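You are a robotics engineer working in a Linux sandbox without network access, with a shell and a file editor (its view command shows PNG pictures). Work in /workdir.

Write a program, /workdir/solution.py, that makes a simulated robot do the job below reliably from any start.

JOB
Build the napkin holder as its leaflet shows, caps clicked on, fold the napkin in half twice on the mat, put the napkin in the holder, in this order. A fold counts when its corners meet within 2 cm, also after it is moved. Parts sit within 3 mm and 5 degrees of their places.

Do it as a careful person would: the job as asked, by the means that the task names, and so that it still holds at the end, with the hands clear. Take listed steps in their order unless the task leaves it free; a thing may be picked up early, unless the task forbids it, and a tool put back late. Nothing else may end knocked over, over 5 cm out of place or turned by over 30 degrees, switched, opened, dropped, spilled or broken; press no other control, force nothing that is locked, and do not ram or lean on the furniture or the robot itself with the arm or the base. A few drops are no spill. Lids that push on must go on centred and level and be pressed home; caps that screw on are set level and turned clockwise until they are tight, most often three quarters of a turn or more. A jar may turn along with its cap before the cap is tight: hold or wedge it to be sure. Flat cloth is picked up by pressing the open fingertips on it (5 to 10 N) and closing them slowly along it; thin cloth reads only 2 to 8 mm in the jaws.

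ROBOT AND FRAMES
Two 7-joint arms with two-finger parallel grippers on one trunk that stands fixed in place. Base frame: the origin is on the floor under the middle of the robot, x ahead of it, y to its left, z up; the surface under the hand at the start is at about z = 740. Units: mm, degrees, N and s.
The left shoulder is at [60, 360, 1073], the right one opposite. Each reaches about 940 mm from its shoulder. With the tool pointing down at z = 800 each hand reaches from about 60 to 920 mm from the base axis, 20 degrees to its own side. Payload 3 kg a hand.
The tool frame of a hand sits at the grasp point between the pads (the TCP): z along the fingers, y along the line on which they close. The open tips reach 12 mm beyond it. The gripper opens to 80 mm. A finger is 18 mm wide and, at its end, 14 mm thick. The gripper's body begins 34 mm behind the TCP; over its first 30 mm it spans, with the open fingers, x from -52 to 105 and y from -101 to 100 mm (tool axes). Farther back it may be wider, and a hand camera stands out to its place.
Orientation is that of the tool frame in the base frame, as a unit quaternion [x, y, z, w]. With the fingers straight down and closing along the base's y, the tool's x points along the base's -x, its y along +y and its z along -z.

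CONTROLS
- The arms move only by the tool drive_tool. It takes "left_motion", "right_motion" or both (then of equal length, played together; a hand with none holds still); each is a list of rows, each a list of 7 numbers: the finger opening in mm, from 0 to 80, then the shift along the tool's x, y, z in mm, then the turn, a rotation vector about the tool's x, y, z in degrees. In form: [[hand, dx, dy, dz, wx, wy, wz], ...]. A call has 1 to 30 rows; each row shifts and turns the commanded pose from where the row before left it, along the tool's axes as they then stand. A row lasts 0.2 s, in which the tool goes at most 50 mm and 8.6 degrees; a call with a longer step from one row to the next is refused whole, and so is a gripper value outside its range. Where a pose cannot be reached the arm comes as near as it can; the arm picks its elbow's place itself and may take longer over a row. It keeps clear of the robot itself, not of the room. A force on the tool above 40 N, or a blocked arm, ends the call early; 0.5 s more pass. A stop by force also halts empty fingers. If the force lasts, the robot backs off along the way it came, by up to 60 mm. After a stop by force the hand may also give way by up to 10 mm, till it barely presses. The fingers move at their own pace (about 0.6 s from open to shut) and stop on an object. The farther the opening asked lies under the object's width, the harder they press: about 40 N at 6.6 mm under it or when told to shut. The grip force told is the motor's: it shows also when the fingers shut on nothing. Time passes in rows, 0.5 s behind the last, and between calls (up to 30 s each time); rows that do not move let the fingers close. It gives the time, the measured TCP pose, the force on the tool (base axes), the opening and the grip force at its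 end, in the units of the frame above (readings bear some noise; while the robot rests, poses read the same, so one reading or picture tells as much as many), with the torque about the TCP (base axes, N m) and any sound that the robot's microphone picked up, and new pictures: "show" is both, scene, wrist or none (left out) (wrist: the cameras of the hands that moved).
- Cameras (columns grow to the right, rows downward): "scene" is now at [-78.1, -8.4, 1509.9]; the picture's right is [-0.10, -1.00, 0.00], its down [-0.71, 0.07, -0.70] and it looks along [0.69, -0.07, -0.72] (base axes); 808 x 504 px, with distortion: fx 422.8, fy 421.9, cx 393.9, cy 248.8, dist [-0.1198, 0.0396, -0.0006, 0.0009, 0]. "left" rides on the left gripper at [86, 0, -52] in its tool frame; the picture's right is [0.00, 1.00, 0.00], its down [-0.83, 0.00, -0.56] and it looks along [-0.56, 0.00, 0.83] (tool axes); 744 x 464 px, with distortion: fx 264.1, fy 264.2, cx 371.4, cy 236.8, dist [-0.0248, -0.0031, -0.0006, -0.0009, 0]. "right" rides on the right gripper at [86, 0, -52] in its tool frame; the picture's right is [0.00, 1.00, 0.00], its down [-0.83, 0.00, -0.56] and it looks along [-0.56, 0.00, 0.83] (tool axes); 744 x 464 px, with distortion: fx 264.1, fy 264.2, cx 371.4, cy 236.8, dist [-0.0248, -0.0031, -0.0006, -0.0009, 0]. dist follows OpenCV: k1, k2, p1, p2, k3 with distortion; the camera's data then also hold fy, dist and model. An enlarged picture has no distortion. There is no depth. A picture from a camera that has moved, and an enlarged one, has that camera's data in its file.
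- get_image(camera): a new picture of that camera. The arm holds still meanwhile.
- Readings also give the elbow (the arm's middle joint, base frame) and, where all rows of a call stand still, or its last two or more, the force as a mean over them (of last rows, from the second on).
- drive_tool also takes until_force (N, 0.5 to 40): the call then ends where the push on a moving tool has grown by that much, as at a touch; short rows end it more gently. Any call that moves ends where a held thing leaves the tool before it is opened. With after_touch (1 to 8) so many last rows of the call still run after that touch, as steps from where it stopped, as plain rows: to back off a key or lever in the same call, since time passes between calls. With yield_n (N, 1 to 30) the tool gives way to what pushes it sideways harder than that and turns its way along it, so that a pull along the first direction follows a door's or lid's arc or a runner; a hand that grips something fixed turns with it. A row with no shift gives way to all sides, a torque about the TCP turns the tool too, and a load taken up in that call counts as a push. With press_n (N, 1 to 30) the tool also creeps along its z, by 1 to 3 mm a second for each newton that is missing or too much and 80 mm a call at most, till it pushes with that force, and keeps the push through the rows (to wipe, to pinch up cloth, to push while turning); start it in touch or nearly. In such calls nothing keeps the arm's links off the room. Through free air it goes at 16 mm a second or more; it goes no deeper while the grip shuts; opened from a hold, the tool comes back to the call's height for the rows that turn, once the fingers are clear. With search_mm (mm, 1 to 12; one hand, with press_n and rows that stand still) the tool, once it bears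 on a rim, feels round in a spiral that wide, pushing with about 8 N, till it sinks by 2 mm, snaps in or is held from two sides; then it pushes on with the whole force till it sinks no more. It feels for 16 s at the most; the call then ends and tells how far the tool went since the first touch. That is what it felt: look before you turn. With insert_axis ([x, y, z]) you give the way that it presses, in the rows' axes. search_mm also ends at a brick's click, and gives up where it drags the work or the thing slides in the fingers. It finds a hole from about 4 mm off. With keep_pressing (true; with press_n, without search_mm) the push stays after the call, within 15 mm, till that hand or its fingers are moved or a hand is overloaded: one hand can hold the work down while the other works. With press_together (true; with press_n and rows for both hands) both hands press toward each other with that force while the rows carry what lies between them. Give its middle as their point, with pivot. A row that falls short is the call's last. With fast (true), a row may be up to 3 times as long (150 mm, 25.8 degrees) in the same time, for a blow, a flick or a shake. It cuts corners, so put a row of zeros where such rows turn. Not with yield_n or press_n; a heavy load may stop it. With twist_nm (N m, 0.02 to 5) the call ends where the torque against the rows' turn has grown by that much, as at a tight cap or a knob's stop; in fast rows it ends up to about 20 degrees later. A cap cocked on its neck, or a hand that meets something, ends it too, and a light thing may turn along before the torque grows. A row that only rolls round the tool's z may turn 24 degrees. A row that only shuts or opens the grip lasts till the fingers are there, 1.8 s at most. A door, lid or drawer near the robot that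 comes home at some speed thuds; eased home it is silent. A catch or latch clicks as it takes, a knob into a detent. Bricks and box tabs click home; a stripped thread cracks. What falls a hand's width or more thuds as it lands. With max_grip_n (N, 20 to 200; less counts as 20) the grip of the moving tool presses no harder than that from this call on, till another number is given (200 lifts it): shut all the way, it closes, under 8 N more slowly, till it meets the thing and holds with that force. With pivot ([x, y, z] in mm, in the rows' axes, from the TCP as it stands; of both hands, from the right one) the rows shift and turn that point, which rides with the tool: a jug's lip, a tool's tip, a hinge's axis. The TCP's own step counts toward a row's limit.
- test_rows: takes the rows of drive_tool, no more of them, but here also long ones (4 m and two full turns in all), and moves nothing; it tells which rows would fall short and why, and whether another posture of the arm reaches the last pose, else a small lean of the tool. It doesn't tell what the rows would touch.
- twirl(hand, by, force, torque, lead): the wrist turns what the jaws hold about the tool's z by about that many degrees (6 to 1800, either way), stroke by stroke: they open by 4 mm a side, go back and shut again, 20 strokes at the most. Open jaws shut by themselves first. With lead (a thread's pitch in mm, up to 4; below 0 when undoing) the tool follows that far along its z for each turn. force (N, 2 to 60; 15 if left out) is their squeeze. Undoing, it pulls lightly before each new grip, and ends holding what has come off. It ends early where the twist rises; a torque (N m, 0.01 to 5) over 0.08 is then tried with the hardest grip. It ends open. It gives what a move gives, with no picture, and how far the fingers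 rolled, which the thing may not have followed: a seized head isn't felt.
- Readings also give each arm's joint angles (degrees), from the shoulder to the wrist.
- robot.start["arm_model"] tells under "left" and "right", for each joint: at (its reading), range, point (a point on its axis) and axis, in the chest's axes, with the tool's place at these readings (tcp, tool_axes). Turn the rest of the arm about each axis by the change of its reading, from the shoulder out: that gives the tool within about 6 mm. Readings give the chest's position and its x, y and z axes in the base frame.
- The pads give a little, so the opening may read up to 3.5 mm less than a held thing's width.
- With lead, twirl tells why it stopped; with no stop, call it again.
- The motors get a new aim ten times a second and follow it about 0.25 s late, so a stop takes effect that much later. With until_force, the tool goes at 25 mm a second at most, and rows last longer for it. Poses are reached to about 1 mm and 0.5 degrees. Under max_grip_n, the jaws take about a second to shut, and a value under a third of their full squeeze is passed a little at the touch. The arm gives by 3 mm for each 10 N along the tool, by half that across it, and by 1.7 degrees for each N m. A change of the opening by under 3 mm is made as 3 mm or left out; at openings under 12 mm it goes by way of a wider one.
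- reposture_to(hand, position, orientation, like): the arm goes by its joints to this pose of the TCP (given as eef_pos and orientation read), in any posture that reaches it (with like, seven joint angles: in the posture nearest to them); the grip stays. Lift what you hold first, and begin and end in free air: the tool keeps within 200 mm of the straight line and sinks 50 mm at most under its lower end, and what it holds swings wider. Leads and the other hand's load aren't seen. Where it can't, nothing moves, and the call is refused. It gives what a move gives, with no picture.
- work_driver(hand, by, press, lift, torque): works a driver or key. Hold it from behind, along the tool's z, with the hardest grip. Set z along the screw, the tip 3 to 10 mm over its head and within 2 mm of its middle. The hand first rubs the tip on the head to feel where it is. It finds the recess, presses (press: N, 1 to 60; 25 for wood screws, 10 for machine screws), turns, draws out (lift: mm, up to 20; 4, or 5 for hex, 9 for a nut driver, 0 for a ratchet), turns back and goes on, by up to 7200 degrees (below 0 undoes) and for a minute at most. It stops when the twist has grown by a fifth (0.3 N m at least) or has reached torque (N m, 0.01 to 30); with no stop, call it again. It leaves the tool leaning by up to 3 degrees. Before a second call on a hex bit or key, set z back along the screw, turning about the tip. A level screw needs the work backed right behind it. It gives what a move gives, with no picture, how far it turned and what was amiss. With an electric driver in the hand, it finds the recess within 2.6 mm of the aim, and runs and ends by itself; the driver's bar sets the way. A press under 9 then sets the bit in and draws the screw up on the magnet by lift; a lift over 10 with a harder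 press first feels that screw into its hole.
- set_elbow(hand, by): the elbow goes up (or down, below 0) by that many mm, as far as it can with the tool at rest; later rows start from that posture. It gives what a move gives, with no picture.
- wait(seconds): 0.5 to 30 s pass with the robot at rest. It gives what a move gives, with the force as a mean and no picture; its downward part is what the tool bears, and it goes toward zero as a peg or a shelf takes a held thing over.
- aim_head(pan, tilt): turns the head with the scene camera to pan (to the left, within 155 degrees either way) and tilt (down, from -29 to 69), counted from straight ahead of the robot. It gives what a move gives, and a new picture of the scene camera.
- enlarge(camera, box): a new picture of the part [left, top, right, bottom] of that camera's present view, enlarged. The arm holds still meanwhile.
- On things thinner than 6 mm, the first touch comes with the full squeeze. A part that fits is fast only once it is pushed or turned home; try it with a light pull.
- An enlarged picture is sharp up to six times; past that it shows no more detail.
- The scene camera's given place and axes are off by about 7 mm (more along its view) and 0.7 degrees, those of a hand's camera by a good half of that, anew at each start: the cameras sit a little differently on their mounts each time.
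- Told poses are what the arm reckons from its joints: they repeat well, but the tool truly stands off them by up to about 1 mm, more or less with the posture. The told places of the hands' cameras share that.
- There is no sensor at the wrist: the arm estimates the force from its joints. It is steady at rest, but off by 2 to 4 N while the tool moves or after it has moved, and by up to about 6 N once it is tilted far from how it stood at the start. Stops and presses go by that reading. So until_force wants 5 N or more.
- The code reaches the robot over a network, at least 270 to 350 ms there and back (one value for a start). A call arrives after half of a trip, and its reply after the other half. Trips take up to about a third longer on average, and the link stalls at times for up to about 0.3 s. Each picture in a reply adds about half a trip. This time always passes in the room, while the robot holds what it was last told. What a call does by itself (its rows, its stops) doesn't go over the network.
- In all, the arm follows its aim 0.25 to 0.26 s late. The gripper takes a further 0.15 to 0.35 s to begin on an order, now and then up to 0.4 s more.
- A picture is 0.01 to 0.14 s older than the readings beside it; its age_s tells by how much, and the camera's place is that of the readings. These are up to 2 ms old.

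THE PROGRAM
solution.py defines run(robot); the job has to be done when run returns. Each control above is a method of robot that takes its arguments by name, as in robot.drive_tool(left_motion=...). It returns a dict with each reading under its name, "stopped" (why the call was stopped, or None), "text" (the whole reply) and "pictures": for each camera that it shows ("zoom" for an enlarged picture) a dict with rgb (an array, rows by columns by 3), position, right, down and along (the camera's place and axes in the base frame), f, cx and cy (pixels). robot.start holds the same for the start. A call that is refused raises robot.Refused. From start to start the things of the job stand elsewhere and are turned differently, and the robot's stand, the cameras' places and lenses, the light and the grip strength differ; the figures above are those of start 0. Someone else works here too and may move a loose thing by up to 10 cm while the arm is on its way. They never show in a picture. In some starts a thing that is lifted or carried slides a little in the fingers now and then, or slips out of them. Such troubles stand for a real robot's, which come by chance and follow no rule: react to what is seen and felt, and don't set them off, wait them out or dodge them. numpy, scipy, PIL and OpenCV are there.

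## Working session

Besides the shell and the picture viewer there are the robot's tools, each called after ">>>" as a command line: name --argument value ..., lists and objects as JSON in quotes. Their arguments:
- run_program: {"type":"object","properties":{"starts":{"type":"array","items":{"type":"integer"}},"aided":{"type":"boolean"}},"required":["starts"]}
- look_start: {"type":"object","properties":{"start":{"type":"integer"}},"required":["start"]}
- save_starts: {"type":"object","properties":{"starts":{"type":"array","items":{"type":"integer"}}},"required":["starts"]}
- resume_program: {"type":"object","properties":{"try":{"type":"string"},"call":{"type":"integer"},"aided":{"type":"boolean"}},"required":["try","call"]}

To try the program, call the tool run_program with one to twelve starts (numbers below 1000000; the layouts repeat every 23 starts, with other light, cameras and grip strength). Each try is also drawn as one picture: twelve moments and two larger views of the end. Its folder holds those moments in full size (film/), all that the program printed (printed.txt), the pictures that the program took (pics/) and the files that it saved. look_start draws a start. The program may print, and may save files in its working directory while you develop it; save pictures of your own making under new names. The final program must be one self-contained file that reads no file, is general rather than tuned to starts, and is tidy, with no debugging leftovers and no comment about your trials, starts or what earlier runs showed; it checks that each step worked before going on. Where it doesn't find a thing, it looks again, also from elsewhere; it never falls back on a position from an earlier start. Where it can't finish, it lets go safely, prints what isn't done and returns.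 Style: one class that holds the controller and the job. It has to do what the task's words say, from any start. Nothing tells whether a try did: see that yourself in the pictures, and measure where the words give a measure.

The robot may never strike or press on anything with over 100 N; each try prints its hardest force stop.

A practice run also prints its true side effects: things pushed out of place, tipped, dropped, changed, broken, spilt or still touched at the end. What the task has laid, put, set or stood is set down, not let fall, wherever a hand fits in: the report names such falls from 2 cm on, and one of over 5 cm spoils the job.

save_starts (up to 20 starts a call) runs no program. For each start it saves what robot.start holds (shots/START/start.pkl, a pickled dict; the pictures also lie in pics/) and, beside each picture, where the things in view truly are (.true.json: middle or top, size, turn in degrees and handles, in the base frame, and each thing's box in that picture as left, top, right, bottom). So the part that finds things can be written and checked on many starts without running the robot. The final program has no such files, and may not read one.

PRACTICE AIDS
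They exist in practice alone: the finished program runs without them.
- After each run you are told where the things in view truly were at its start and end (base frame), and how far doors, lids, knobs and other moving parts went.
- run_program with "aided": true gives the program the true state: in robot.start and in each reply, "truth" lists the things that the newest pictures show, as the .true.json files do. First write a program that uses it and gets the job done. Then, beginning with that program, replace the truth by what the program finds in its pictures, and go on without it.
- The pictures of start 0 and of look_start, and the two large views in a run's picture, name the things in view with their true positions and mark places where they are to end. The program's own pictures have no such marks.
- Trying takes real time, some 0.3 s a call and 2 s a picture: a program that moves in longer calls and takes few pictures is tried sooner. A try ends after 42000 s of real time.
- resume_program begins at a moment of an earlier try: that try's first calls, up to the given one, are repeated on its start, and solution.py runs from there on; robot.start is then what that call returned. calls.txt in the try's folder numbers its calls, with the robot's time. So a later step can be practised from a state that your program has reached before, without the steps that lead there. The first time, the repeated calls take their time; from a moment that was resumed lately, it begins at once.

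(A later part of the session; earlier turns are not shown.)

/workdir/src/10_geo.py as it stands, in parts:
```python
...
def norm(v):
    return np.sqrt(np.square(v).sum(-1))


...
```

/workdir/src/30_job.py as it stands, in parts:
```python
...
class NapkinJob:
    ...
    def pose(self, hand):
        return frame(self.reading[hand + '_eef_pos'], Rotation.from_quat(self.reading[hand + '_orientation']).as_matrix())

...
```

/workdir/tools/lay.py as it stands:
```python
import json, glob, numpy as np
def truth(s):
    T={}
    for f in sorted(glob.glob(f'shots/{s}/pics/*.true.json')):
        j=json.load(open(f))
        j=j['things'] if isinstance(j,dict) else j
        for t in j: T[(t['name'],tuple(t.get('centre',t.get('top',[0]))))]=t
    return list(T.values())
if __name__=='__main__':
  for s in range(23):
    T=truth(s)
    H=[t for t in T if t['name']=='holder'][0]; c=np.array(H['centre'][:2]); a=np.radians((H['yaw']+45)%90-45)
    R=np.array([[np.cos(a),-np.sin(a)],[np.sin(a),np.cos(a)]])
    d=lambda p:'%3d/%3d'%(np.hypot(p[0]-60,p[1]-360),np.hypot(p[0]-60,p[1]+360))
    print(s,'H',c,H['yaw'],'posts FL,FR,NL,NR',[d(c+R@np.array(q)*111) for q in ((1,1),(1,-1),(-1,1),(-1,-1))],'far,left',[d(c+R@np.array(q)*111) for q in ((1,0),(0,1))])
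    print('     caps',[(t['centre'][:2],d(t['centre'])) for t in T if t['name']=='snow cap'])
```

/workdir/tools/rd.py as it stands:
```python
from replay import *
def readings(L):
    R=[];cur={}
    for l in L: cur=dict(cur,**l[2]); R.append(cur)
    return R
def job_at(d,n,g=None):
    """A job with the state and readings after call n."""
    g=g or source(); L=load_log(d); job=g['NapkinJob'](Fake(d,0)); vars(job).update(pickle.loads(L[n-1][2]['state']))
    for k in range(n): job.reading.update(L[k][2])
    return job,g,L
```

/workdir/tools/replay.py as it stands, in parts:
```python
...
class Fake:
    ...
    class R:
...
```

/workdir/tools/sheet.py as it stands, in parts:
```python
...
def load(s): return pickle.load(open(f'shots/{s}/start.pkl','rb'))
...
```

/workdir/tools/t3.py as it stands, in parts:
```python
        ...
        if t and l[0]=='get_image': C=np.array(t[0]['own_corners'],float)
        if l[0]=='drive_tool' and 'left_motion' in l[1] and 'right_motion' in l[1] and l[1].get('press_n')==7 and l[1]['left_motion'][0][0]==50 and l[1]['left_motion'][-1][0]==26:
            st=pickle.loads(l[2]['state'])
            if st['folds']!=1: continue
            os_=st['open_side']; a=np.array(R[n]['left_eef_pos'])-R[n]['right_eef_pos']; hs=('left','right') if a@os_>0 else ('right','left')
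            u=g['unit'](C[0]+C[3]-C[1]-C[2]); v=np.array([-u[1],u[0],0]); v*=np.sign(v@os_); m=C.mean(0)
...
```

```bash
cd /workdir; cat src/32_build.py; cat tools/t8.py; cd tools; python t8.py pinch 240
```

```text
    # ------------------------------------------------------------ building the holder

    def plan_panel(self, panels, sides):
        """The hand, panel, grasp and seat that leave the most room."""
        options = []
        for panel in panels:
            obstacles = self.obstacles(but=panel, above=panel[2, 3])
            for hand, lean in itertools.product(HANDS, (0, 12, -12)):
                grasp = tool((-19, 0, 32), 0, lean)

                def cost(pose):
                    effort = strain(hand, pose @ grasp)
                    return effort + crowding(pose @ grasp, 16, obstacles) / 10 if effort < np.inf else effort
                source = min((panel @ end for end in ENDS), key=cost)
                side, seat = min(((side, slot_frame(side) @ end) for side in sides for end in ENDS),
                                 key=lambda pair: cost(self.holder @ pair[1]))
                total = cost(source) + cost(self.holder @ seat) + abs(lean) / 2
                options.append((total, hand, source, grasp, side, seat))
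        total, *best = min(options, key=lambda option: option[0])
        if total == np.inf:
            raise Trouble('no panel can be brought to its slots')
        return best

    def slot_in(self, hand, seat):
        """Rolls the panel so that one bottom edge leads, slides that edge into both slots, rights the panel and
        lowers it. The loose holder gives way to the panel and so lines up with it."""
        inward = np.sign(apply(inverse(self.holder @ seat), shoulder(hand))[1])
        edge = frame((0, inward * PANEL_THICK / 2, 0))

        def entering(along, aside, depth, roll):
            lead = frame((along, inward * aside, POST_TOP - FLOOR - depth), turn((-inward * roll, 0, 0)))
            return seat @ lead @ inverse(edge)

        def locate_held(view, pose):
            pose, support = track(dict(view, covered=view['body']), panel_outline(whole=True), pose, (1.2, 0.8, 1, 0.4), tilt=0.4)
            if support < 0.55:
                raise Misfit('the panel has shifted in the fingers')
            return pose

        above = entering(0, 0.8, -9, 15)
        holder = self.line_up(hand, panel_box, above, locate_held)
        grasp = inverse(self.held[hand])
        self.settle(hand, holder @ above @ grasp, 0.7)
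        stages = [(0, 0.8, -2, 15), (0, 0.8, 2.2, 15), (3, 0.8, 2.6, 15), (3, 0.8, 2.6, 15), (-3, 0.8, 3, 15), (-3, 0.8, 3, 15),
                  (-1.5, 3, 3.6, 15), (-1.5, 5, 4.2, 15), (-1.5, 5, 4.5, 10), (-1.5, 4.5, 7, 4), (-1.5, 4.5, 12, 0)]
        self.move({hand: [holder @ entering(*stage) @ grasp for stage in stages]}, step=1.5, tolerance=10)
        home = (holder @ seat @ grasp)[2, 3]
        self.drive({hand: [raised(self.pose(hand), home - 1.5)]}, step=4, until_force=10)
        if self.pose(hand)[2, 3] > home + 2:
            raise Misfit("the panel doesn't go into its slots")

    def regrip_panel(self, hand, grasp):
        """Stands the held panel on the holder's floor, which levels it, and takes it anew."""
        self.held[hand] = inverse(grasp)
        panel = self.set_down(hand)
        self.loosen(hand, 14)
        self.move({hand: [panel @ grasp]}, step=3)
        view = self.look(hand)
        panel, support = track(dict(view, covered=view['body']), panel_outline(whole=True), panel, (10, 2, 0.5, 1))
        panel = levelled(panel, TABLE + FLOOR)
        if support > 0.55:
            self.move({hand: [panel @ grasp]}, step=3, tolerance=1.5)
        self.take(hand, panel, (3, 8))
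        self.rise([hand], 850)

    def plan_stray(self, panel):
        """The hand, the panel's pose and the grasp with which to take a fallen panel:
        by its faces if it still stands on edge, else by its long edges near one end."""
        obstacles, options = self.obstacles(above=apply(panel, [(-PANEL_HALF, 0, 0), (PANEL_HALF, 0, 0)])[:, 2].min()), []
        grasps = [(0, 18, tool((-x, 0, 32), 0)) for x in (19, 50, -20)]
        grasps += [(5, 54, tool((x, face * 9.5, PANEL_HIGH / 2), 180, 90, -90 * face)) for x in (80, 60, 40) for face in (1, -1)]
        for hand, end, (effort, opening, grasp) in itertools.product(HANDS, ENDS, grasps):
            pose = panel @ end @ grasp
            lean = norm(yaw_and_lean(pose)[1])
            if lean < 50:
                effort += (lean / 20) ** 2 + strain(hand, pose) + crowding(pose, opening, obstacles) / 3
                options.append((effort, hand, panel @ end, grasp, opening))
        effort, *best = min(options, key=lambda option: option[0], default=(np.inf,))
        if effort == np.inf:
            raise Trouble("the hands can't get at the fallen panel")
        return best

    def hand_over(self, giver, taker):
        """Passes a panel that one hand holds by its long edges to the other hand, which takes it by its faces."""
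        given = inverse(self.held[giver])
        grasp = tool((given[0, 3] - 100, 0, 32), 0)
        stances = [frame((x, 0, 930), spin(yaw) @ turn((45 * np.sign(given[1, 3]), 0, 0))) for x in (480, 540) for yaw in range(0, 360, 20)]
        panel = min((pose for pose in stances if SIDE[giver] * (pose @ given)[1, 2] < -0.6),
                    key=lambda pose: strain(giver, pose @ given) + strain(taker, pose @ grasp))
        self.grip[taker] = 36.0
        self.travel({giver: panel @ given}, step=25)
        self.travel({taker: panel @ grasp @ frame((0, 0, -170))})
        self.move({taker: [panel @ grasp @ frame((0, 0, -40))]}, step=20)
        self.move({taker: [panel @ grasp]}, step=8, until_force=12)
        self.take(taker, panel, (3, 8))
        self.set_grip([giver], 60)
        del self.held[giver]
        self.move({giver: [self.pose(giver) @ frame((0, 0, -170))]}, step=15)
        self.park(giver)

    def stand_up(self, panel):
        """Takes a fallen panel and stands it on the holder's floor, unless it stands already. Returns its pose."""
        ground = self.ground(panel[:3, 3])
        if panel[2, 2] > 0.996 and abs(panel[2, 3] - ground[2]) < 5:
            return levelled(panel, ground[2])
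        hand, panel, grasp, opening = self.plan_stray(panel)
        flat, goal = opening > PANEL_HIGH, panel @ grasp
        self.make_room_for(hand)
        self.grip[hand] = float(opening)
        self.travel({hand: goal @ frame((0, 0, -70))})
        self.move({hand: [goal @ frame((0, 0, -20))]}, step=10, tolerance=2)
        self.drive({hand: [goal @ frame((0, 0, 3 * flat))]}, step=2, until_force=7)
        self.take(hand, panel, (35, 42) if flat else (3, 8))
        self.rise([hand], TRAVEL)
        if flat:
            giver, hand = sorted(HANDS, key=lambda other: other != hand)
            self.hand_over(giver, hand)
        panel = self.set_down(hand)
        self.let_go(hand)
        return panel

    def fit_panel(self, colour, sides):
        def locate(view, pose):
            found, support = track(view, panel_outline(), pose, (6, 4, 0.5, 1.5))
            if support < 0.8 or panel_colour(view, found) != colour:
                self.doubts.append(pose[:3, 3])
                raise Trouble(f"the {colour} panel isn't where it was")
            return levelled(found, pose[2, 3])

        self.measure_holder('right')
        panels = self.panels_in_rack(colour, len(sides))
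        stray = self.find_stray(colour) if len(panels) < len(sides) else None
        if stray is not None:
            panels = [self.stand_up(stray)]
        if not panels:
            self.doubts.clear()
            raise Trouble(f'no {colour} panel is found')
        hand, source, grasp, side, seat = self.plan_panel(panels, sides)
        self.pick(hand, source, locate, grasp, 18, (3, 8))
        for attempt in itertools.count():
            try:
                self.slot_in(hand, seat)
                break
            except Misfit:
                if attempt == 3:
                    raise
                self.regrip_panel(hand, grasp)
        self.let_go(hand)
        self.seated.add(side)
        self.loose_panels, self.doubts = [], []

    def plan_cap(self):
        """The hand, cap, grasp, corner and seat to go on with. Caps that are hard to get at go first, and so do the
        near posts. The seat is None if the cap has to go by way of the holder's floor, for another hand or grasp."""
        styles = list(itertools.product(HANDS, (0, 12, -12, 18, -18, 24, -24), (0, 3)))

        def ways_at(place, obstacles):
            ways, obstacles = {}, obstacles[norm(obstacles - place) < 260]
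            for hand, lean, higher in styles:
                grasp = tool((0, 0, 14.3 + abs(lean) / 9 + higher), 0, lean)
                poses = (frame(place, spin(yaw)) for yaw in range(-180, 180, 10))
                efforts = [(strain(hand, pose @ grasp) + abs(twist(hand, pose @ grasp) - 45) / 200, pose) for pose in poses]
                cost, pose = cheapest(efforts, lambda pose: crowding(pose @ grasp, 34, obstacles), enough=36)
                if pose is not None:
                    ways[hand, lean, higher] = (cost + abs(lean) / 8 + higher / 2, pose, grasp)
            return ways

        picks = [ways_at(cap[:3, 3], self.obstacles(but=cap, above=cap[2, 3])) for cap in self.loose_caps]
        options = []
        for corner in set(range(4)) - self.capped:
            post = (self.holder @ cap_frame(corner))[:3, 3]
            for placing, (effort, seat, _) in ways_at(post, self.obstacles(above=TABLE + PEG_TOP)).items():
                for ways in filter(None, picks):
                    hardness = min(20, *(way[0] for way in ways.values()))
                    options += [(cost + effort + 80 * (taking != placing) + 0.03 * post[0] - 1.5 * hardness,
                                 taking[0], source, grasp, corner, inverse(self.holder) @ seat if taking == placing else None)
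                                for taking, (cost, source, grasp) in ways.items()]
        if not options:
            raise Trouble('no cap can be brought to a post')
        return min(options, key=lambda option: option[0])[1:]

    def locate_cap(self, view, pose):
        """The cap's pose in a close view, which also tells whether it has fallen over."""
        middle = apply(pose, (0, 0, CAP_HIGH / 2))
        caps = self.caps_in(view, middle[:2], 30, fallen=True)
        if not caps:
            self.doubts.append(middle)
            raise Trouble("the cap isn't where it was")
        cap = min(caps, key=lambda cap: norm(cap[:3, 3] - pose[:3, 3]))
        if cap[:3, 2] @ pose[:3, 2] < 0.9:
            self.fallen_cap = cap if cap[2, 2] < 0.5 else None
            raise Trouble("the cap isn't turned as it seemed to be")
        return cap if cap[2, 2] < 0.5 else frame(cap[:3, 3], pose[:3, :3])

    def stand_cap_up(self):
        """Takes the fallen cap with the fingers leaning toward its open end, leans them the other way and sets it down
        in front of the holder, where it tips onto its rim. They can lean farther where that lifts the camera."""
        cap, self.fallen_cap = self.fallen_cap, None
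        lying, options = cap @ inverse(ON_ITS_SIDE), []
        self.loose_caps = [other for other in self.loose_caps if norm(other[:2, 3] - lying[:2, 3]) > 15]
        obstacles = self.obstacles(above=lying[2, 3])
        for hand, (yaw, most, back) in itertools.product(HANDS, ((0, 44, 28), (180, 28, 44))):
            for lean in range(most, -30, -8):
                pose = lying @ tool((-4.5, 0, CAP_RADIUS), yaw, lean, 180) @ frame((0, 0, -3.5 - abs(lean) / 8))
                options.append((strain(hand, pose) + crowding(pose, 34, obstacles) + ((90 - lean - back) / 12) ** 2, hand, pose, yaw, back))
        cost, hand, pose, yaw, back = min(options, key=lambda option: option[0])
        if cost == np.inf:
            raise Trouble("the hands can't get at the fallen cap")
        self.pick(hand, cap, self.locate_cap, inverse(cap) @ pose, 34, (17, 24))
        place, obstacles = vec(max(self.holder[0, 3] - 215, TABLE_FRONT + 45), self.holder[1, 3], TABLE + 18), self.obstacles()
        goal = min((tool(place, yaw + toward, back, toward) for toward in range(0, 360, 20)),
                   key=lambda pose: strain(hand, pose) + crowding(pose, 36, obstacles))
        self.travel({hand: shifted(goal, (0, 0, 25))})
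        self.drive({hand: [shifted(goal, (0, 0, -6))]}, step=3, until_force=8)
        self.let_go(hand)

    def fit_cap(self):
        if self.fallen_cap is not None:
            return self.stand_cap_up()
        self.measure_holder('right')
        self.see_caps()
        if not self.loose_caps:
            self.doubts.clear()
        hand, source, grasp, corner, seat = self.plan_cap()
        self.pick(hand, source, self.locate_cap, grasp, 34, (17, 24))
        self.held[hand][1, 3] = 0
        if seat is None:
            return self.free_hands()
        snaps = self.snaps
        self.set_on_peg(hand, seat)
        self.let_go(hand)
        self.capped.add(corner)
        if self.snaps > snaps:
            self.clicked.add(corner)

    def set_on_peg(self, hand, seat):
        """Lowers the held cap over the peg with a light push. If it bears on the peg's top, it feels round in a spiral."""
        above, grasp = seat @ frame((0, 0, 13)), inverse(self.held[hand])
        for _ in range(3):
            holder = self.line_up(hand, cap_box, above)
            self.settle(hand, holder @ above @ grasp, 0.7)
            home = (holder @ seat @ grasp)[2, 3]
            for radius in (2.5, 4.5, None):
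                self.drive({hand: [raised(self.pose(hand), home - 1.5)]}, step=1.5, until_force=7)
                touch = self.pose(hand)
                if touch[2, 3] < home + 3.5:
                    return
                if radius:
                    turns = np.arange(0, radius, 0.09)
                    self.drive({hand: [shifted(touch, heading(400 * t) * t - (0, 0, 1.8)) for t in turns]}, step=5)
            self.rise([hand], 850)
        raise Misfit("the cap doesn't go over its peg")

    def click_on(self):
        """Presses on the top of a cap that sits on its peg, with the shut fingertips, till it clicks."""
        corner, snaps = min(self.capped - self.clicked), self.snaps
        hand = min(HANDS, key=lambda hand: norm((self.holder @ cap_frame(corner))[:3, 3] - shoulder(hand)) + 60 * SIDE[hand])
        self.make_room_for(hand)
        self.grip[hand] = 0.0
        for force in (27, 35, 37):
            top = apply(self.holder @ cap_frame(corner), (0, 0, CAP_HIGH))
            obstacles = self.obstacles(above=top[2])
            poses = (leaning(hand, top, yaw) @ frame((0, 0, -12)) for yaw in range(-180, 180, 30))
            touching = min(poses, key=lambda pose: norm(yaw_and_lean(pose)[1]) + strain(hand, pose) + crowding(pose, 0, obstacles))
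            self.travel({hand: shifted(touching, (0, 0, 30))})
            if self.track_holder(self.look(hand)) is None or norm(apply(self.holder @ cap_frame(corner), (0, 0, CAP_HIGH)) - top) > 5:
                self.measure_holder(hand)
                continue
            touching = shifted(touching, apply(self.holder @ cap_frame(corner), (0, 0, CAP_HIGH)) - top)
            push = unit(touching[:3, 2] + (0, 0, -1))
            self.move({hand: [shifted(touching, (0, 0, 8))]}, step=8, tolerance=1.5)
            self.drive({hand: [touching, shifted(touching, push * (0.5 * force + 1))]}, step=1.2, until_force=force)
            self.rise([hand], 850)
            if self.snaps > snaps:
                return self.clicked.add(corner)
        raise Trouble("the cap doesn't click on")

    def build(self):
        for colour, sides in (('blue', {1, 3}), ('white', {0, 2})):
            self.persist(lambda: self.fit_panel(colour, sides - self.seated), lambda: sides <= self.seated, 12)
        self.persist(lambda: self.click_on() if self.capped - self.clicked else self.fit_cap(), lambda: len(self.clicked) == 4, 24)
from rd import *
import sys
for run in sys.argv[2:]:
  for d in sorted(glob.glob('/workdir/runs/%s_*'%run)):
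    try: L=pickle.load(open(d+'/log.pkl','rb'))
    except Exception: continue
    out=[];last=-9
    for n,(name,k,r,st) in enumerate(L):
        if name=='drive_tool' and st[-1]=='clamp' and sys.argv[1] in ' '.join(st):
            hs=[h for h in ('left','right') if h+'_motion' in k]
            out.append((' | #%d '%(n+1) if n-last>16 else ' > ')+'/'.join('%s%.1f,%d'%(h[0] if len(hs)==1 else '',r[h+'_width'],r[h+'_finger_force']) for h in hs)); last=n
    s=''.join(out)
    if sys.argv[1]=='pinch' or ' > ' in s: print(d.split('/')[-1].replace('_start','/'), s)
    else: print(d.split('start')[-1], 'ok x%d'%len(out), end='; ')
240/356  | #283 r2.3,1 | #317 r3.7,9 > 2.5,4/3.9,9 | #355 r3.9,12 > 2.0,32/3.9,11 | #393 r4.0,11 > 2.0,33/3.9,11 | #432 r2.7,3 > 2.5,1/2.5,28 | #472 r3.6,6 > 2.5,2/3.4,13 | #511 r4.6,12 > 2.4,3/4.0,12 | #549 r4.0,10 > 2.5,2/4.1,9 | #587 r4.1,10 > 2.4,4/4.2,9 | #627 r3.9,11 > 2.4,4/4.2,11
240/357 
240/358  | #269 r2.3,43 > 3.1,6/3.6,11 | #307 r2.3,43 > 3.1,7/3.6,14 | #344 r2.3,43 > 2.5,43/2.3,42 | #384 r3.8,11 > 2.5,44/4.0,11 | #421 r2.3,42 > 2.3,43/4.0,10 | #459 r2.3,41 > 2.5,2/2.3,42 | #497 r3.6,10 > 2.3,2/3.8,10 | #537 r2.3,43 > 2.1,43/3.6,12 | #576 r2.3,43 > 2.3,3/2.3,43 | #614 r3.8,9 > 2.5,1/2.9,17
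240/359  | #277 r4.1,8 > 4.2,6/3.5,12
240/360  | #282 r3.8,8 > 4.8,9/4.2,7
240/361  | #333 r2.2,38 > 4.0,11/3.9,9
240/362  | #285 r4.0,6 > 4.7,9/3.7,10
240/363  | #292 r3.6,14 > 3.1,7/3.6,14 | #329 r2.5,39 > 2.2,40/2.5,41 | #365 r2.2,41 > 2.5,41/3.9,16 | #404 r3.1,7 > 2.8,2/2.5,41 | #444 r3.6,10 > 3.1,8/3.6,10 | #480 r3.6,11 > 2.5,2/3.9,10 | #517 r3.9,10 > 2.5,4/3.6,14 | #553 r3.6,13 > 2.5,2/4.2,10 | #590 r3.9,14 > 2.5,3/3.9,15 | #630 r3.9,11 > 2.5,2/3.9,12
240/364  | #279 r2.3,41 > 4.5,16/3.5,12
240/365  | #301 r3.6,7 > 3.6,6/3.6,9 | #339 r4.0,11 > 3.0,6/4.0,8 | #378 r4.0,11 > 3.0,5/4.3,10 | #416 r2.3,36 > 2.6,2/4.3,12 | #455 r2.3,41 > 2.6,2/3.6,11 | #492 r4.0,9 > 2.3,5/4.0,10 | #530 r4.0,10 > 2.3,3/4.3,9 | #568 r4.0,9 > 2.3,3/4.0,10 | #607 r4.3,8 > 2.3,4/4.0,9 | #644 r4.0,10 > 2.3,4/4.3,9
240/366  | #281 r4.6,6 > 5.4,10/4.3,8
240/367  | #288 r4.1,6 > 4.3,7/3.9,9
```

```bash
cd /workdir; cat dev/r7.py; echo ------; cat dev/lay.py; echo ------; cat dev/spy.py; echo -----; cat dev.sh; tail -40 dev/results.txt; cat tools/zm.py; grep -n "def hand_pair" -A14 src/28_arm.py
```

```text
RUN, CALL = {326: ('216_start326', 88), 325: ('216_start325', 81), 329: ('216_start329', 73), 344: ('227_start344', 80), 334: ('227_start334', 73), 342: ('227_start342', 78), 340: ('227_start340', 177)}[my_start()]
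GATHERING = (12.0, 3.0)
def main(job):
    restore(job, RUN, CALL); job.grip = dict.fromkeys(HANDS, 50.0)
    (sheet, length, width), _ = job.plan_pinch()
    grip, half = job.fit_to_edges(*job.grip_on(sheet, width, GATHERING), GATHERING, (-length, length), trust=True)
    cl, op = sorted(HANDS, key=lambda hand: SIDE[hand] * grip[:3, 1] @ job.open_side)
    G, H = job.grip_on(grip, half, np.subtract(HOLDING, GATHERING))
    def zoom(h): job.call('enlarge', camera=h, box=[282, 275, 462, 410])
    W = lambda h: '%.1f,%d' % (job.width(h), job.reading[h + '_finger_force'])
    job.press_on(grip, half); job.gather([cl], 26); job.gather([cl], 16)
    job.move_pair([(grip, 0, 24)], half, [cl], step=8); job.set_grip([cl], 30)
    print('closed', job.clamp([cl], G, H, 18, job.holds_cloth), W(cl), end=' '); zoom(cl); zoom(op)
    job.gather([op], 26); zoom(op); job.gather([op], 16)
    job.move_pair([(G, 0, 21)], H, [cl], step=6)
    job.move_pair([(grip, 0, 24)], half, [op], step=8); job.set_grip([op], 30); zoom(op)
    print('open', job.clamp([op], G, H, 18, job.holds_cloth), W(op), W(cl), end=' '); zoom(op)
    job.set_grip([cl], 30); print('re', job.clamp([cl], G, H, 18, job.holds_cloth), W(cl), end=' '); zoom(cl)
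    release, way = job.plan_lay(H); job.lay_cloth(G, H, release, way, MAT_PATH); job.rise(HANDS, 870); Z = corners(job, release); print('e%d' % spread(Z), I(Z[:, 0] * way - 150), job.top)
------
I = lambda a: str(np.round(a).astype(int).tolist()).replace(' ', '')
def corners(job, g=np.eye(4), cams=('left', 'right', 'scene')):
    for cam in cams:
        job.call('get_image', camera=cam); t = things(job, 'napkin')
        if t: break
    t = t[0]; job.top = t['top_z'] - g[2, 3]; return apply(inverse(g), np.array(t['own_corners'], float))
def spread(Z): return max(norm(a - b) for a in Z for b in Z)
START = ((255, 178), (238, 161))
PATHS = dict(A=MAT_PATH,
  B=START + ((180, 145), (140, 110), (95, 70), (55, 35), (35, 20)) + DRAG,
  C=START + ((200, 140), (160, 100), (120, 60), (90, 32), (70, 18), (60, 16), (24, 16), (3, 16), (0, 19)),
  D=START + ((180, 145), (140, 110), (95, 70), (55, 35), (35, 23), (24, 20), (0, 20)),
  E=START + ((200, 140), (160, 100), (120, 60), (90, 34), (70, 24), (24, 20), (0, 19)))
def trial(job, release, way, half, name, out, zoom=False):
    st = [(release, way * a, z) for a, z in PATHS[name]]
    job.move_pair(st[:1], half, step=18); job.hold_still(HANDS, 3); Z = corners(job, release); out.append('\n  %s H%s' % (name, I(178 - Z[:, 2])))
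    job.move_pair([s for s in st[1:] if abs(s[1]) > 25], half, step=12, tolerance=8); Z = corners(job, release); out.append('x' + I(Z[:, 0] * way))
    job.move_pair([s for s in st[1:] if abs(s[1]) <= 25], half, step=6, tolerance=8); Z = corners(job, release)
    out.append('e%d x%s ' % (spread(Z), I(Z[:, 0] * way)) + ' '.join('w%.1f F%d z%.0f' % (job.width(h), job.reading[h + '_contact_force'][2], job.pose(h)[2, 3]) for h in HANDS))
    if zoom: job.call('enlarge', camera='right', box=[272, 190, 472, 340])
------


# ---- development spy
import sys as _sys, pickle as _pickle, traceback as _tb, time as _time
np.set_printoptions(precision=2, suppress=True, linewidth=220)
_LOG = []; _JOB = []; _TXT = open('spy.txt', 'w')
def note(*a): print('#%d' % len(_LOG), *a, file=_TXT, flush=True)
class Spy:
    def __init__(s, r): s._r = r; s.start = r.start; s.Refused = r.Refused; s.truth = r.start.get('truth')
    def __getattr__(s, name):
        def f(**k):
            r = getattr(s._r, name)(**k)
            st = [fr.name for fr in _tb.extract_stack()[:-1] if fr.name not in ('call', '<genexpr>', '<lambda>', 'run', '<module>', 'persist')]
            d = {a: b for a, b in r.items() if a != 'pictures'}
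            d['cams'] = {c: {a: b for a, b in p.items() if a != 'rgb'} for c, p in (r.get('pictures') or {}).items()}
            d['state'] = _pickle.dumps({a: b for a, b in vars(_JOB[0]).items() if a not in ('robot', 'reading', 'dev') and not callable(b)})
            _LOG.append((name, k, d, st[-4:]))
            if r.get('truth'): s.truth = r['truth']
            hs = [h for h in HANDS if h + '_motion' in k or k.get('camera') == h]
            o = ' '.join('%s=%s' % (a, b) for a, b in k.items() if 'motion' not in a and a != 'insert_axis')
            note('>'.join([x for x in st if x not in ('drive', 'move', 'look', 'hold_still')][-2:]), o, *['%s %s w%.1f F%s' % (h[0], r[h + '_eef_pos'], r[h + '_width'], np.round(r[h + '_contact_force']).astype(int).tolist()) for h in hs if h + '_eef_pos' in r], *(['STOP', r['stopped']] if r.get('stopped') else []), *(['HEARD', r['heard']] if r.get('heard') else []))
            return r
        return f
_track = track
def track(view, outline, pose, spans, tilt=0.0):
    P, sup = _track(view, outline, pose, spans, tilt)
    caller = _sys._getframe(1).f_code.co_name
    if caller not in ('caps_in', 'see_panels'):
        e = inverse(pose) @ P; note('   track', caller, 'sup %.2f' % sup, 'step', np.r_[e[:3, 3], rotvec_of(e[:3, :3])])
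    return P, sup
_Trouble_init = Trouble.__init__
def _ti(self, *a): Exception.__init__(self, *a); note('   TROUBLE', *a)
Trouble.__init__ = _ti
def run(robot):
    job = NapkinJob(Spy(robot)); _pickle.dump({a: b for a, b in robot.start.items() if a != 'pictures'}, open('start.pkl', 'wb'))
    _JOB.append(job)
    try:
        (main if 'main' in globals() else NapkinJob.run)(job)
    except Exception:
        print(_tb.format_exc()[-900:])
    _pickle.dump(_LOG, open('log.pkl', 'wb'))
    print('calls', len(_LOG), 'time %.0f' % job.reading['time'])
def restore(job, run, call):
    L = _pickle.load(open('/workdir/runs/%s/log.pkl' % run, 'rb')); vars(job).update(_pickle.loads(L[call - 1][2]['state']))
def things(job, name): return [t for t in job.robot.truth if t['name'] == name and 'centre' in t]
def my_start():
    import os, re
    try: return int(re.search(r'start(\d+)', os.getcwd()).group(1))
    except Exception: return -1
-----
#!/bin/bash
cd /workdir; cat src/*.py dev/spy.py "$@" > solution.py; python tools/undef.py solution.py
139 
   drop 655,54,758/0 !#113 
   drop 582,-53,758/0 !#153 
   drop 770,2,750/95 !#195 !no cap can be br#199 !no cap can be br#203 !no cap can be br#207 !no cap can be br#211 !no cap can be br#215 !no cap can be br#219 !no cap can be br#223 !no cap can be br#227 !no cap can be br#231 !no cap can be br#235 !no cap can be br#239 !no cap can be br#243 !no cap can be br#247 !no cap can be br#251 !no cap can be br#255 !no cap can be br#259 !no cap can be br#263 !a step failed ag#263
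141 
   drop 552,-31,758/0 !#111 
   drop 674,101,758/143 !#152 
   drop 673,102,758/143 !#187 !no cap can be br#213 !no cap can be br#217 !no cap can be br#221 !no cap can be br#225 !no cap can be br#229 !no cap can be br#233 !no cap can be br#237 !no cap can be br#241 !no cap can be br#245 !no cap can be br#249 !no cap can be br#253 !no cap can be br#257 !no cap can be br#261 !no cap can be br#265 !no cap can be br#269 !no cap can be br#273 !a step failed ag#273
140 !a move was stopp#27 !no panel can be #54 
   drop 612,-246,758/0 !#133 
   drop 598,-199,758/0 !#175 
   drop 598,-199,758/0 778,-322,750/101 !#226 !cap isn't turned#238 
   stood@239 598,-199,758/0 451,-184,749/126 !cap isn't where #260 !cap isn't where #273 !cap isn't turned#328 !hands can't get #329 !cap isn't turned#347 !hands can't get #348 !cap isn't turned#366 !hands can't get #367 !cap isn't turned#385 !hands can't get #386 !cap isn't turned#404 !hands can't get #405 !cap isn't turned#423 !a step failed ag#424
138 !white panel isn'#63 
   drop 590,-218,757/126 !#120 
   drop 590,-218,757/126 506,-324,758/0 !#162 !cap isn't turned#172 !cap isn't turned#175 !cap isn't turned#178 !cap isn't turned#181 !cap isn't turned#184 !cap isn't where #187 !cap isn't where #196 !no cap can be br#238 !cap isn't where #250 !no cap can be br#267 !cap isn't where #292 !no cap can be br#309 !no cap can be br#325 !no cap can be br#354 !no cap can be br#370 !cap isn't where #395 !no cap can be br#412 !no cap can be br#428 !no cap can be br#444 !a step failed ag#444
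142 
   drop 825,-22,750/95 !#112 !cap isn't where #146 !a move was stopp#164 !cap isn't turned#176 !cap isn't turned#179 !cap isn't turned#182 
   stood@183 369,-99,751/90 825,-22,750/95 !cap isn't where #208 !cap isn't turned#258 
   stood@259 331,-71,750/0 825,-22,750/95 
   drop 375,-48,750/152 825,-22,750/95 !#302 !cap isn't turned#320 !hands can't get #321 !cap isn't turned#339 !hands can't get #340 !cap isn't turned#358 !hands can't get #359 !cap isn't where #377 !cap isn't where #403 !cap isn't where #448 !a step failed ag#449
143 
   drop 694,-21,758/0 !#116 
   drop 598,-147,758/0 !#156 !cap doesn't clic#205 !cap doesn't clic#223 !cap doesn't clic#241 !cap doesn't clic#259 !cap doesn't clic#277 !cap doesn't clic#295 !cap doesn't clic#313 !cap doesn't clic#331 !cap doesn't clic#349 !cap doesn't clic#367 !cap doesn't clic#385 !cap doesn't clic#403 !cap doesn't clic#421 !cap doesn't clic#439 !cap doesn't clic#457 !cap doesn't clic#475 !cap doesn't clic#493 !cap doesn't clic#512 !cap doesn't clic#530 !a step failed ag#531
from rd import *
import sys
ims=[];labs=[];w=int(sys.argv[3])
for s in sys.argv[1].split(','):
    for k,f in enumerate(sorted(glob.glob(rundir(s)+'/pics/*zoom*.png'))[:int(sys.argv[4]) if len(sys.argv)>4 else 99]):
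        i=np.array(Image.open(f).convert('RGB')); ims.append(cv2.resize(i,(w,w*i.shape[0]//i.shape[1]),interpolation=cv2.INTER_AREA)); labs.append('%s.%d'%(s,k))
sheet(ims,'/workdir/v/a.png',int(sys.argv[2]),1.0,labs)
98:def hand_pair(grip, half, height, ahead=0.0):
99-    """The tools on either side of a frame on the table, with their cameras outward. One that leans stands higher."""
100-    poses = {}
101-    for hand in HANDS:
102-        pose = leaning(hand, apply(grip, (ahead, SIDE[hand] * half, height)), yaw_of(grip) - 90 * SIDE[hand])
103-        poses[hand] = shifted(pose, (0, 0, 0.4 * norm(yaw_and_lean(pose)[1]) * (height < 50)))
104-    return poses
105-
106-
107-def pair_distance(grip, half, ahead=0.0):
108-    """How far from its shoulder the farther hand of such a pair is."""
109-    return max(norm((apply(grip, (ahead, SIDE[hand] * half, 0)) - shoulder(hand))[:2]) for hand in HANDS)
110-
111-
112-def arms_cost(poses):
```

```bash
cd /workdir; grep -n "def pinch_two_layers" -A42 src_bak_ctx_a/34_napkin.py; cat dev/s5.py; ls runs | sed 's/_start.*//' | sort -n | uniq -c | tail -42 | awk '{printf "%s:%s ", $2, $1}'
```

```text
216:    def pinch_two_layers(self, grip, half):
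217-        """Raises a ridge along the folded napkin's mid line, from its open side first, so that the lower layer has
218-        begun to rise on the closed side too. Each hand takes the ridge anew by its faces, which keeps the layers even."""
219-        holding = self.grip_on(grip, half, np.subtract(HOLDING, GATHERING))
220-        self.press_on(grip, half)
221-        for hand in self.open_side_first(grip):
222-            self.gather([hand], 26)
223-            if hand == self.open_side_first(grip)[0] and room_under_arch(self.look(hand)) < 8:
224-                self.gather([hand], 50)
225-                raise Trouble("the napkin's lower layer doesn't rise")
226-            self.gather([hand], 16)
227-            self.move_pair([(grip, 0, 24)], half, [hand], step=8)
228-            self.set_grip([hand], 30)
229-            if not self.clamp([hand], *holding, 18, self.holds_four_layers):
230-                self.move_pair([(holding[0], 0, 21)], holding[1], step=4)
231-                self.set_grip(HANDS, 30)
232-                self.press_on(*holding)
233-                self.gather(HANDS, 72)
234-                raise Trouble("the ridge doesn't hold all the layers")
235-        return holding
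236-
237-    def clamp(self, hands, grip, half, height, holds):
238-        """Lowers the open jaws round a ridge or crease, clear of the table, shuts them slowly on its faces and
239-        lifts it a little. Returns whether they hold it as they should and keep it; if not, they open again."""
240-        wide = int(self.grip[hands[0]])
241-        self.move_pair([(grip, 0, 23)], half, hands, step=8)
242-        self.move_pair([(grip, 0, height)], half, hands, step=4)
243-        rows = [[opening] + [0] * 6 for opening in (*range(wide - 6, 11, -6), 2, 2, 2)]
244-        self.call('drive_tool', **{hand + '_motion': rows for hand in hands})
245-        self.grip.update(dict.fromkeys(hands, 2.0))
246-        taken = {hand: self.width(hand) for hand in hands}
247-        if all(map(holds, hands)):
248-            self.move_pair([(grip, 0, 36)], half, hands, step=8)
249-            if all(holds(hand) and self.width(hand) > taken[hand] - 0.9 for hand in hands):
250-                return True
251-            self.move_pair([(grip, 0, 21)], half, hands, step=4)
252-        self.set_grip(hands, wide)
253-        return False
254-
255-    def holds_four_layers(self, hand):
256-        """Whether the jaws read four layers. Where these are joined by a fold, the jaws may squeeze them flat instead."""
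257-        if self.pose(hand)[:3, 0] @ self.open_side > 0:
258-            return 3.6 < self.width(hand) < 7
def main(job):
    s = my_start(); out = []; job.survey(); obstacles = job.obstacles
    def obs(*a, **k):
        keep = job.seated, job.capped; job.seated = job.capped = {0, 1, 2, 3}
        r = obstacles(*a, **k); job.seated, job.capped = keep; return r
    job.obstacles = obs; lay = job.lay_cloth; pinch = job.pinch_two_layers; clamp = job.clamp; gather = job.gather
    W = lambda hs=HANDS: '/'.join('%.1f,%d' % (job.width(h), job.reading[h + '_finger_force']) for h in hs)
    def ti(self, *a): Exception.__init__(self, *a); out.append('!%s#%d' % (a[0][4:20], len(_LOG)))
    Trouble.__init__ = ti
    def gather2(hands, opening):
        gather(hands, opening)
        if len(hands) == 1 and opening == 26: job.call('enlarge', camera=hands[0], box=[282, 285, 462, 410])
    job.gather = gather2
    def pinch2(grip, half):
        n = len(_LOG); G, H = pinch(grip, half); cl = min(HANDS, key=lambda hand: SIDE[hand] * grip[:3, 1] @ job.open_side); out.append('P@%d' % n)
        if s % 2:
            out.append('RE(%s)' % W([cl])); job.move_pair([(G, 0, 22)], H, [cl], step=6); job.set_grip([cl], 30)
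            if not job.clamp([cl], G, H, 18, job.holds_four_layers): job.smooth_ridge(G, H); raise Trouble('the reclamp')
        return G, H
    job.pinch_two_layers = pinch2
    def lay2(grip, half, release, way, path):
        w = W(); lay(grip, half, release, way, path); job.rise(HANDS, 870); Z = corners(job, release)
        D = sorted(norm(a - b) for a, b in itertools.combinations(Z, 2))
        out.append('(%s) e%d%s' % (w, spread(Z), I(Z[:, 0] * way - 150)) if job.folds else 'f%d' % D[1])
    job.lay_cloth = lay2
    try:
        job.persist(job.fold, lambda: job.folds == 2, 10)
        for path in (MAT_PATH, HOLDER_PATH):
            done = []
            def again(): grip, half = job.take_crease(); job.lay_cloth(grip, half, *job.plan_lay(half), path); done.append(1)
            job.persist(again, lambda: done, 3)
    except Trouble: pass
    finally: open('summary.txt', 'w').write(' '.join(out))
199:2 200:1 201:12 202:12 203:12 204:1 205:1 206:6 207:5 208:8 209:12 210:1 211:1 212:1 213:1 214:1 215:1 216:6 217:1 218:1 219:1 220:1 221:1 222:1 223:1 224:1 225:1 226:1 227:12 228:1 229:1 230:1 231:1 232:1 233:1 234:1 235:1 236:1 237:1 238:1 239:1 240:12 
```

```bash
cd /workdir/tools; cat > t22.py <<'EOF'
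from rd import *
import sys
# for each two-layer pinch attempt: true corners in the frame of the hands before pressing
for run in sys.argv[1:]:
  for d in sorted(glob.glob('/workdir/runs/%s_*'%run)):
    try: L=pickle.load(open(d+'/log.pkl','rb'))
    except Exception: continue
    Z=None;last=-99;k0=0
    for n,(name,k,r,st) in enumerate(L):
        for t in r.get('truth') or []:
            if t['name']=='napkin' and 'own_corners' in t and name=='get_image': Z=np.array(t['own_corners'],float); top=t['top_z']
        if 'pinch_two_layers' in st and 'press_on' in st and k.get('press_n') and k['left_motion'][0][0]==50:
            k0+=1
            if k0>3: continue
            l,rr=np.array(r['left_eef_pos']),np.array(r['right_eef_pos'])
            y=(l-rr); y[2]=0; y/=np.linalg.norm(y); x=np.cross(y,[0,0,1])
            op = 'left' if np.linalg.norm(Z.mean(0)[:2]-l[:2])<np.linalg.norm(Z.mean(0)[:2]-rr[:2]) else 'right'
            p=np.array(r[op+'_eef_pos']); s=1 if op=='left' else -1
            q=np.c_[(Z-p)@x,s*(Z-p)@y,Z[:,2]-740]; q=q[np.lexsort((q[:,2],np.sign(q[:,0])))]
            from scipy.spatial.transform import Rotation as R
            lean=R.from_quat(r[op+'_orientation']).as_matrix()[:,2]
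            res=''
            for m in range(n,min(n+24,len(L))):
                nm,kk,r2,s2=L[m]
                if nm=='drive_tool' and s2[-1]=='clamp' and op+'_motion' in kk: res='%.1f,%d'%(r2[op+'_width'],r2[op+'_finger_force']); break
            print(d.split('/')[-1].replace('_start','/'),op[0],'(%d,%d,%.0f)'%tuple(p),'lean %d,%d'%(np.degrees(lean@x),np.degrees(s*lean@y)),' '.join('%d,%d,%.0f'%tuple(a) for a in q),'=>',res)
EOF
python t22.py 240 227
```

```text
240/356 l (525,289,754) lean 0,0 -160,8,1 -169,13,2 168,5,1 101,-76,1 => 
240/356 l (525,288,754) lean 0,0 -160,8,1 -169,12,2 168,7,1 101,-75,1 => 
240/356 l (517,290,754) lean 0,0 -158,2,1 -169,6,2 167,3,1 102,-82,1 => 2.5,4
240/358 l (549,287,754) lean 0,0 -169,3,1 -170,9,2 162,5,1 168,9,2 => 3.1,6
240/358 l (533,287,754) lean 0,0 -164,10,1 -165,7,1 166,3,1 156,0,1 => 3.1,7
240/358 l (533,282,754) lean 0,0 -167,15,1 -168,13,1 158,6,1 167,10,2 => 2.5,43
240/359 l (554,272,754) lean 0,0 -166,11,1 -167,16,2 165,9,1 169,12,2 => 4.2,6
240/360 l (475,338,755) lean 0,0 -169,7,1 -170,10,2 162,4,1 167,8,2 => 4.8,9
240/361 l (536,296,754) lean 0,0 -167,5,1 -168,10,2 162,8,1 167,11,2 => 4.0,11
240/362 l (567,247,754) lean 0,0 -165,6,1 -167,10,2 164,6,1 170,10,2 => 4.7,9
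240/363 l (552,266,754) lean 0,0 -168,10,1 -169,3,1 161,3,1 168,7,2 => 3.1,7
240/363 l (536,265,754) lean 0,0 -163,9,1 -165,8,1 159,0,1 168,6,2 => 2.2,40
240/363 l (535,256,754) lean 0,0 -165,14,1 -167,12,1 162,5,1 170,7,2 => 2.5,41
240/364 l (563,265,754) lean 0,0 -166,8,1 -167,11,2 165,7,1 169,12,2 => 4.5,16
240/365 l (493,335,754) lean 0,0 -168,6,1 -168,11,2 163,4,1 169,7,2 => 3.6,6
240/365 l (488,338,754) lean 0,0 -166,5,1 -166,9,2 164,1,1 168,4,2 => 3.0,6
240/365 l (489,333,754) lean 0,0 -167,10,1 -168,14,2 162,8,1 168,12,2 => 3.0,5
240/366 l (521,303,754) lean 0,0 -166,10,1 -168,13,2 164,8,1 169,12,2 => 5.4,10
240/367 l (530,327,754) lean 0,0 -164,6,1 -165,12,2 165,6,1 171,10,2 => 4.3,7
227/333 l (521,311,754) lean 0,0 -168,0,1 -170,5,2 161,0,1 167,5,2 => 4.1,10
227/334 l (621,132,755) lean 0,0 -168,1,1 -169,6,2 161,6,1 167,10,2 => 3.0,5
227/334 l (616,128,755) lean 0,0 -167,6,1 -168,9,2 164,12,1 164,3,1 => 3.6,8
227/334 l (614,123,754) lean 0,0 -167,11,1 -168,8,1 149,21,1 164,6,1 => 4.8,12
227/335 l (552,277,754) lean 0,0 -166,5,1 -169,10,2 163,5,1 168,10,2 => 4.6,8
227/336 l (542,280,754) lean 0,0 -167,6,1 -168,10,2 162,5,1 169,8,2 => 5.2,9
227/337 l (466,352,754) lean 0,0 -167,1,1 -168,6,2 161,4,1 165,9,2 => 3.9,16
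227/338 l (518,308,754) lean 0,0 -166,6,1 -168,9,2 163,3,1 168,7,2 => 4.2,13
227/339 l (570,245,754) lean 0,0 -165,7,1 -168,9,2 164,0,1 169,3,2 => 4.9,9
227/340 l (549,266,754) lean 0,0 -168,5,1 -169,8,2 163,0,1 168,4,2 => 4.3,10
227/341 l (558,272,754) lean 0,0 -168,4,1 -169,7,2 162,4,1 169,7,2 => 5.0,12
227/342 l (495,336,754) lean 0,0 -166,5,1 -167,8,2 164,6,1 170,8,2 => 
227/342 l (487,332,754) lean 0,0 -166,10,1 -168,10,2 164,7,1 169,9,2 => 
227/342 l (473,324,754) lean 0,0 -162,14,1 -165,16,2 161,6,1 166,9,2 => 
227/343 l (512,290,754) lean 0,0 -164,7,1 -166,11,2 163,0,1 170,2,2 => 4.2,14
227/344 l (457,357,754) lean 0,0 -167,2,1 -169,5,2 161,3,1 167,7,2 => 
227/344 l (456,355,754) lean 0,0 -167,3,1 -168,4,2 163,5,1 167,7,2 => 
227/344 l (449,350,754) lean 0,0 -167,9,1 -168,9,2 164,4,1 167,5,2 => 
```

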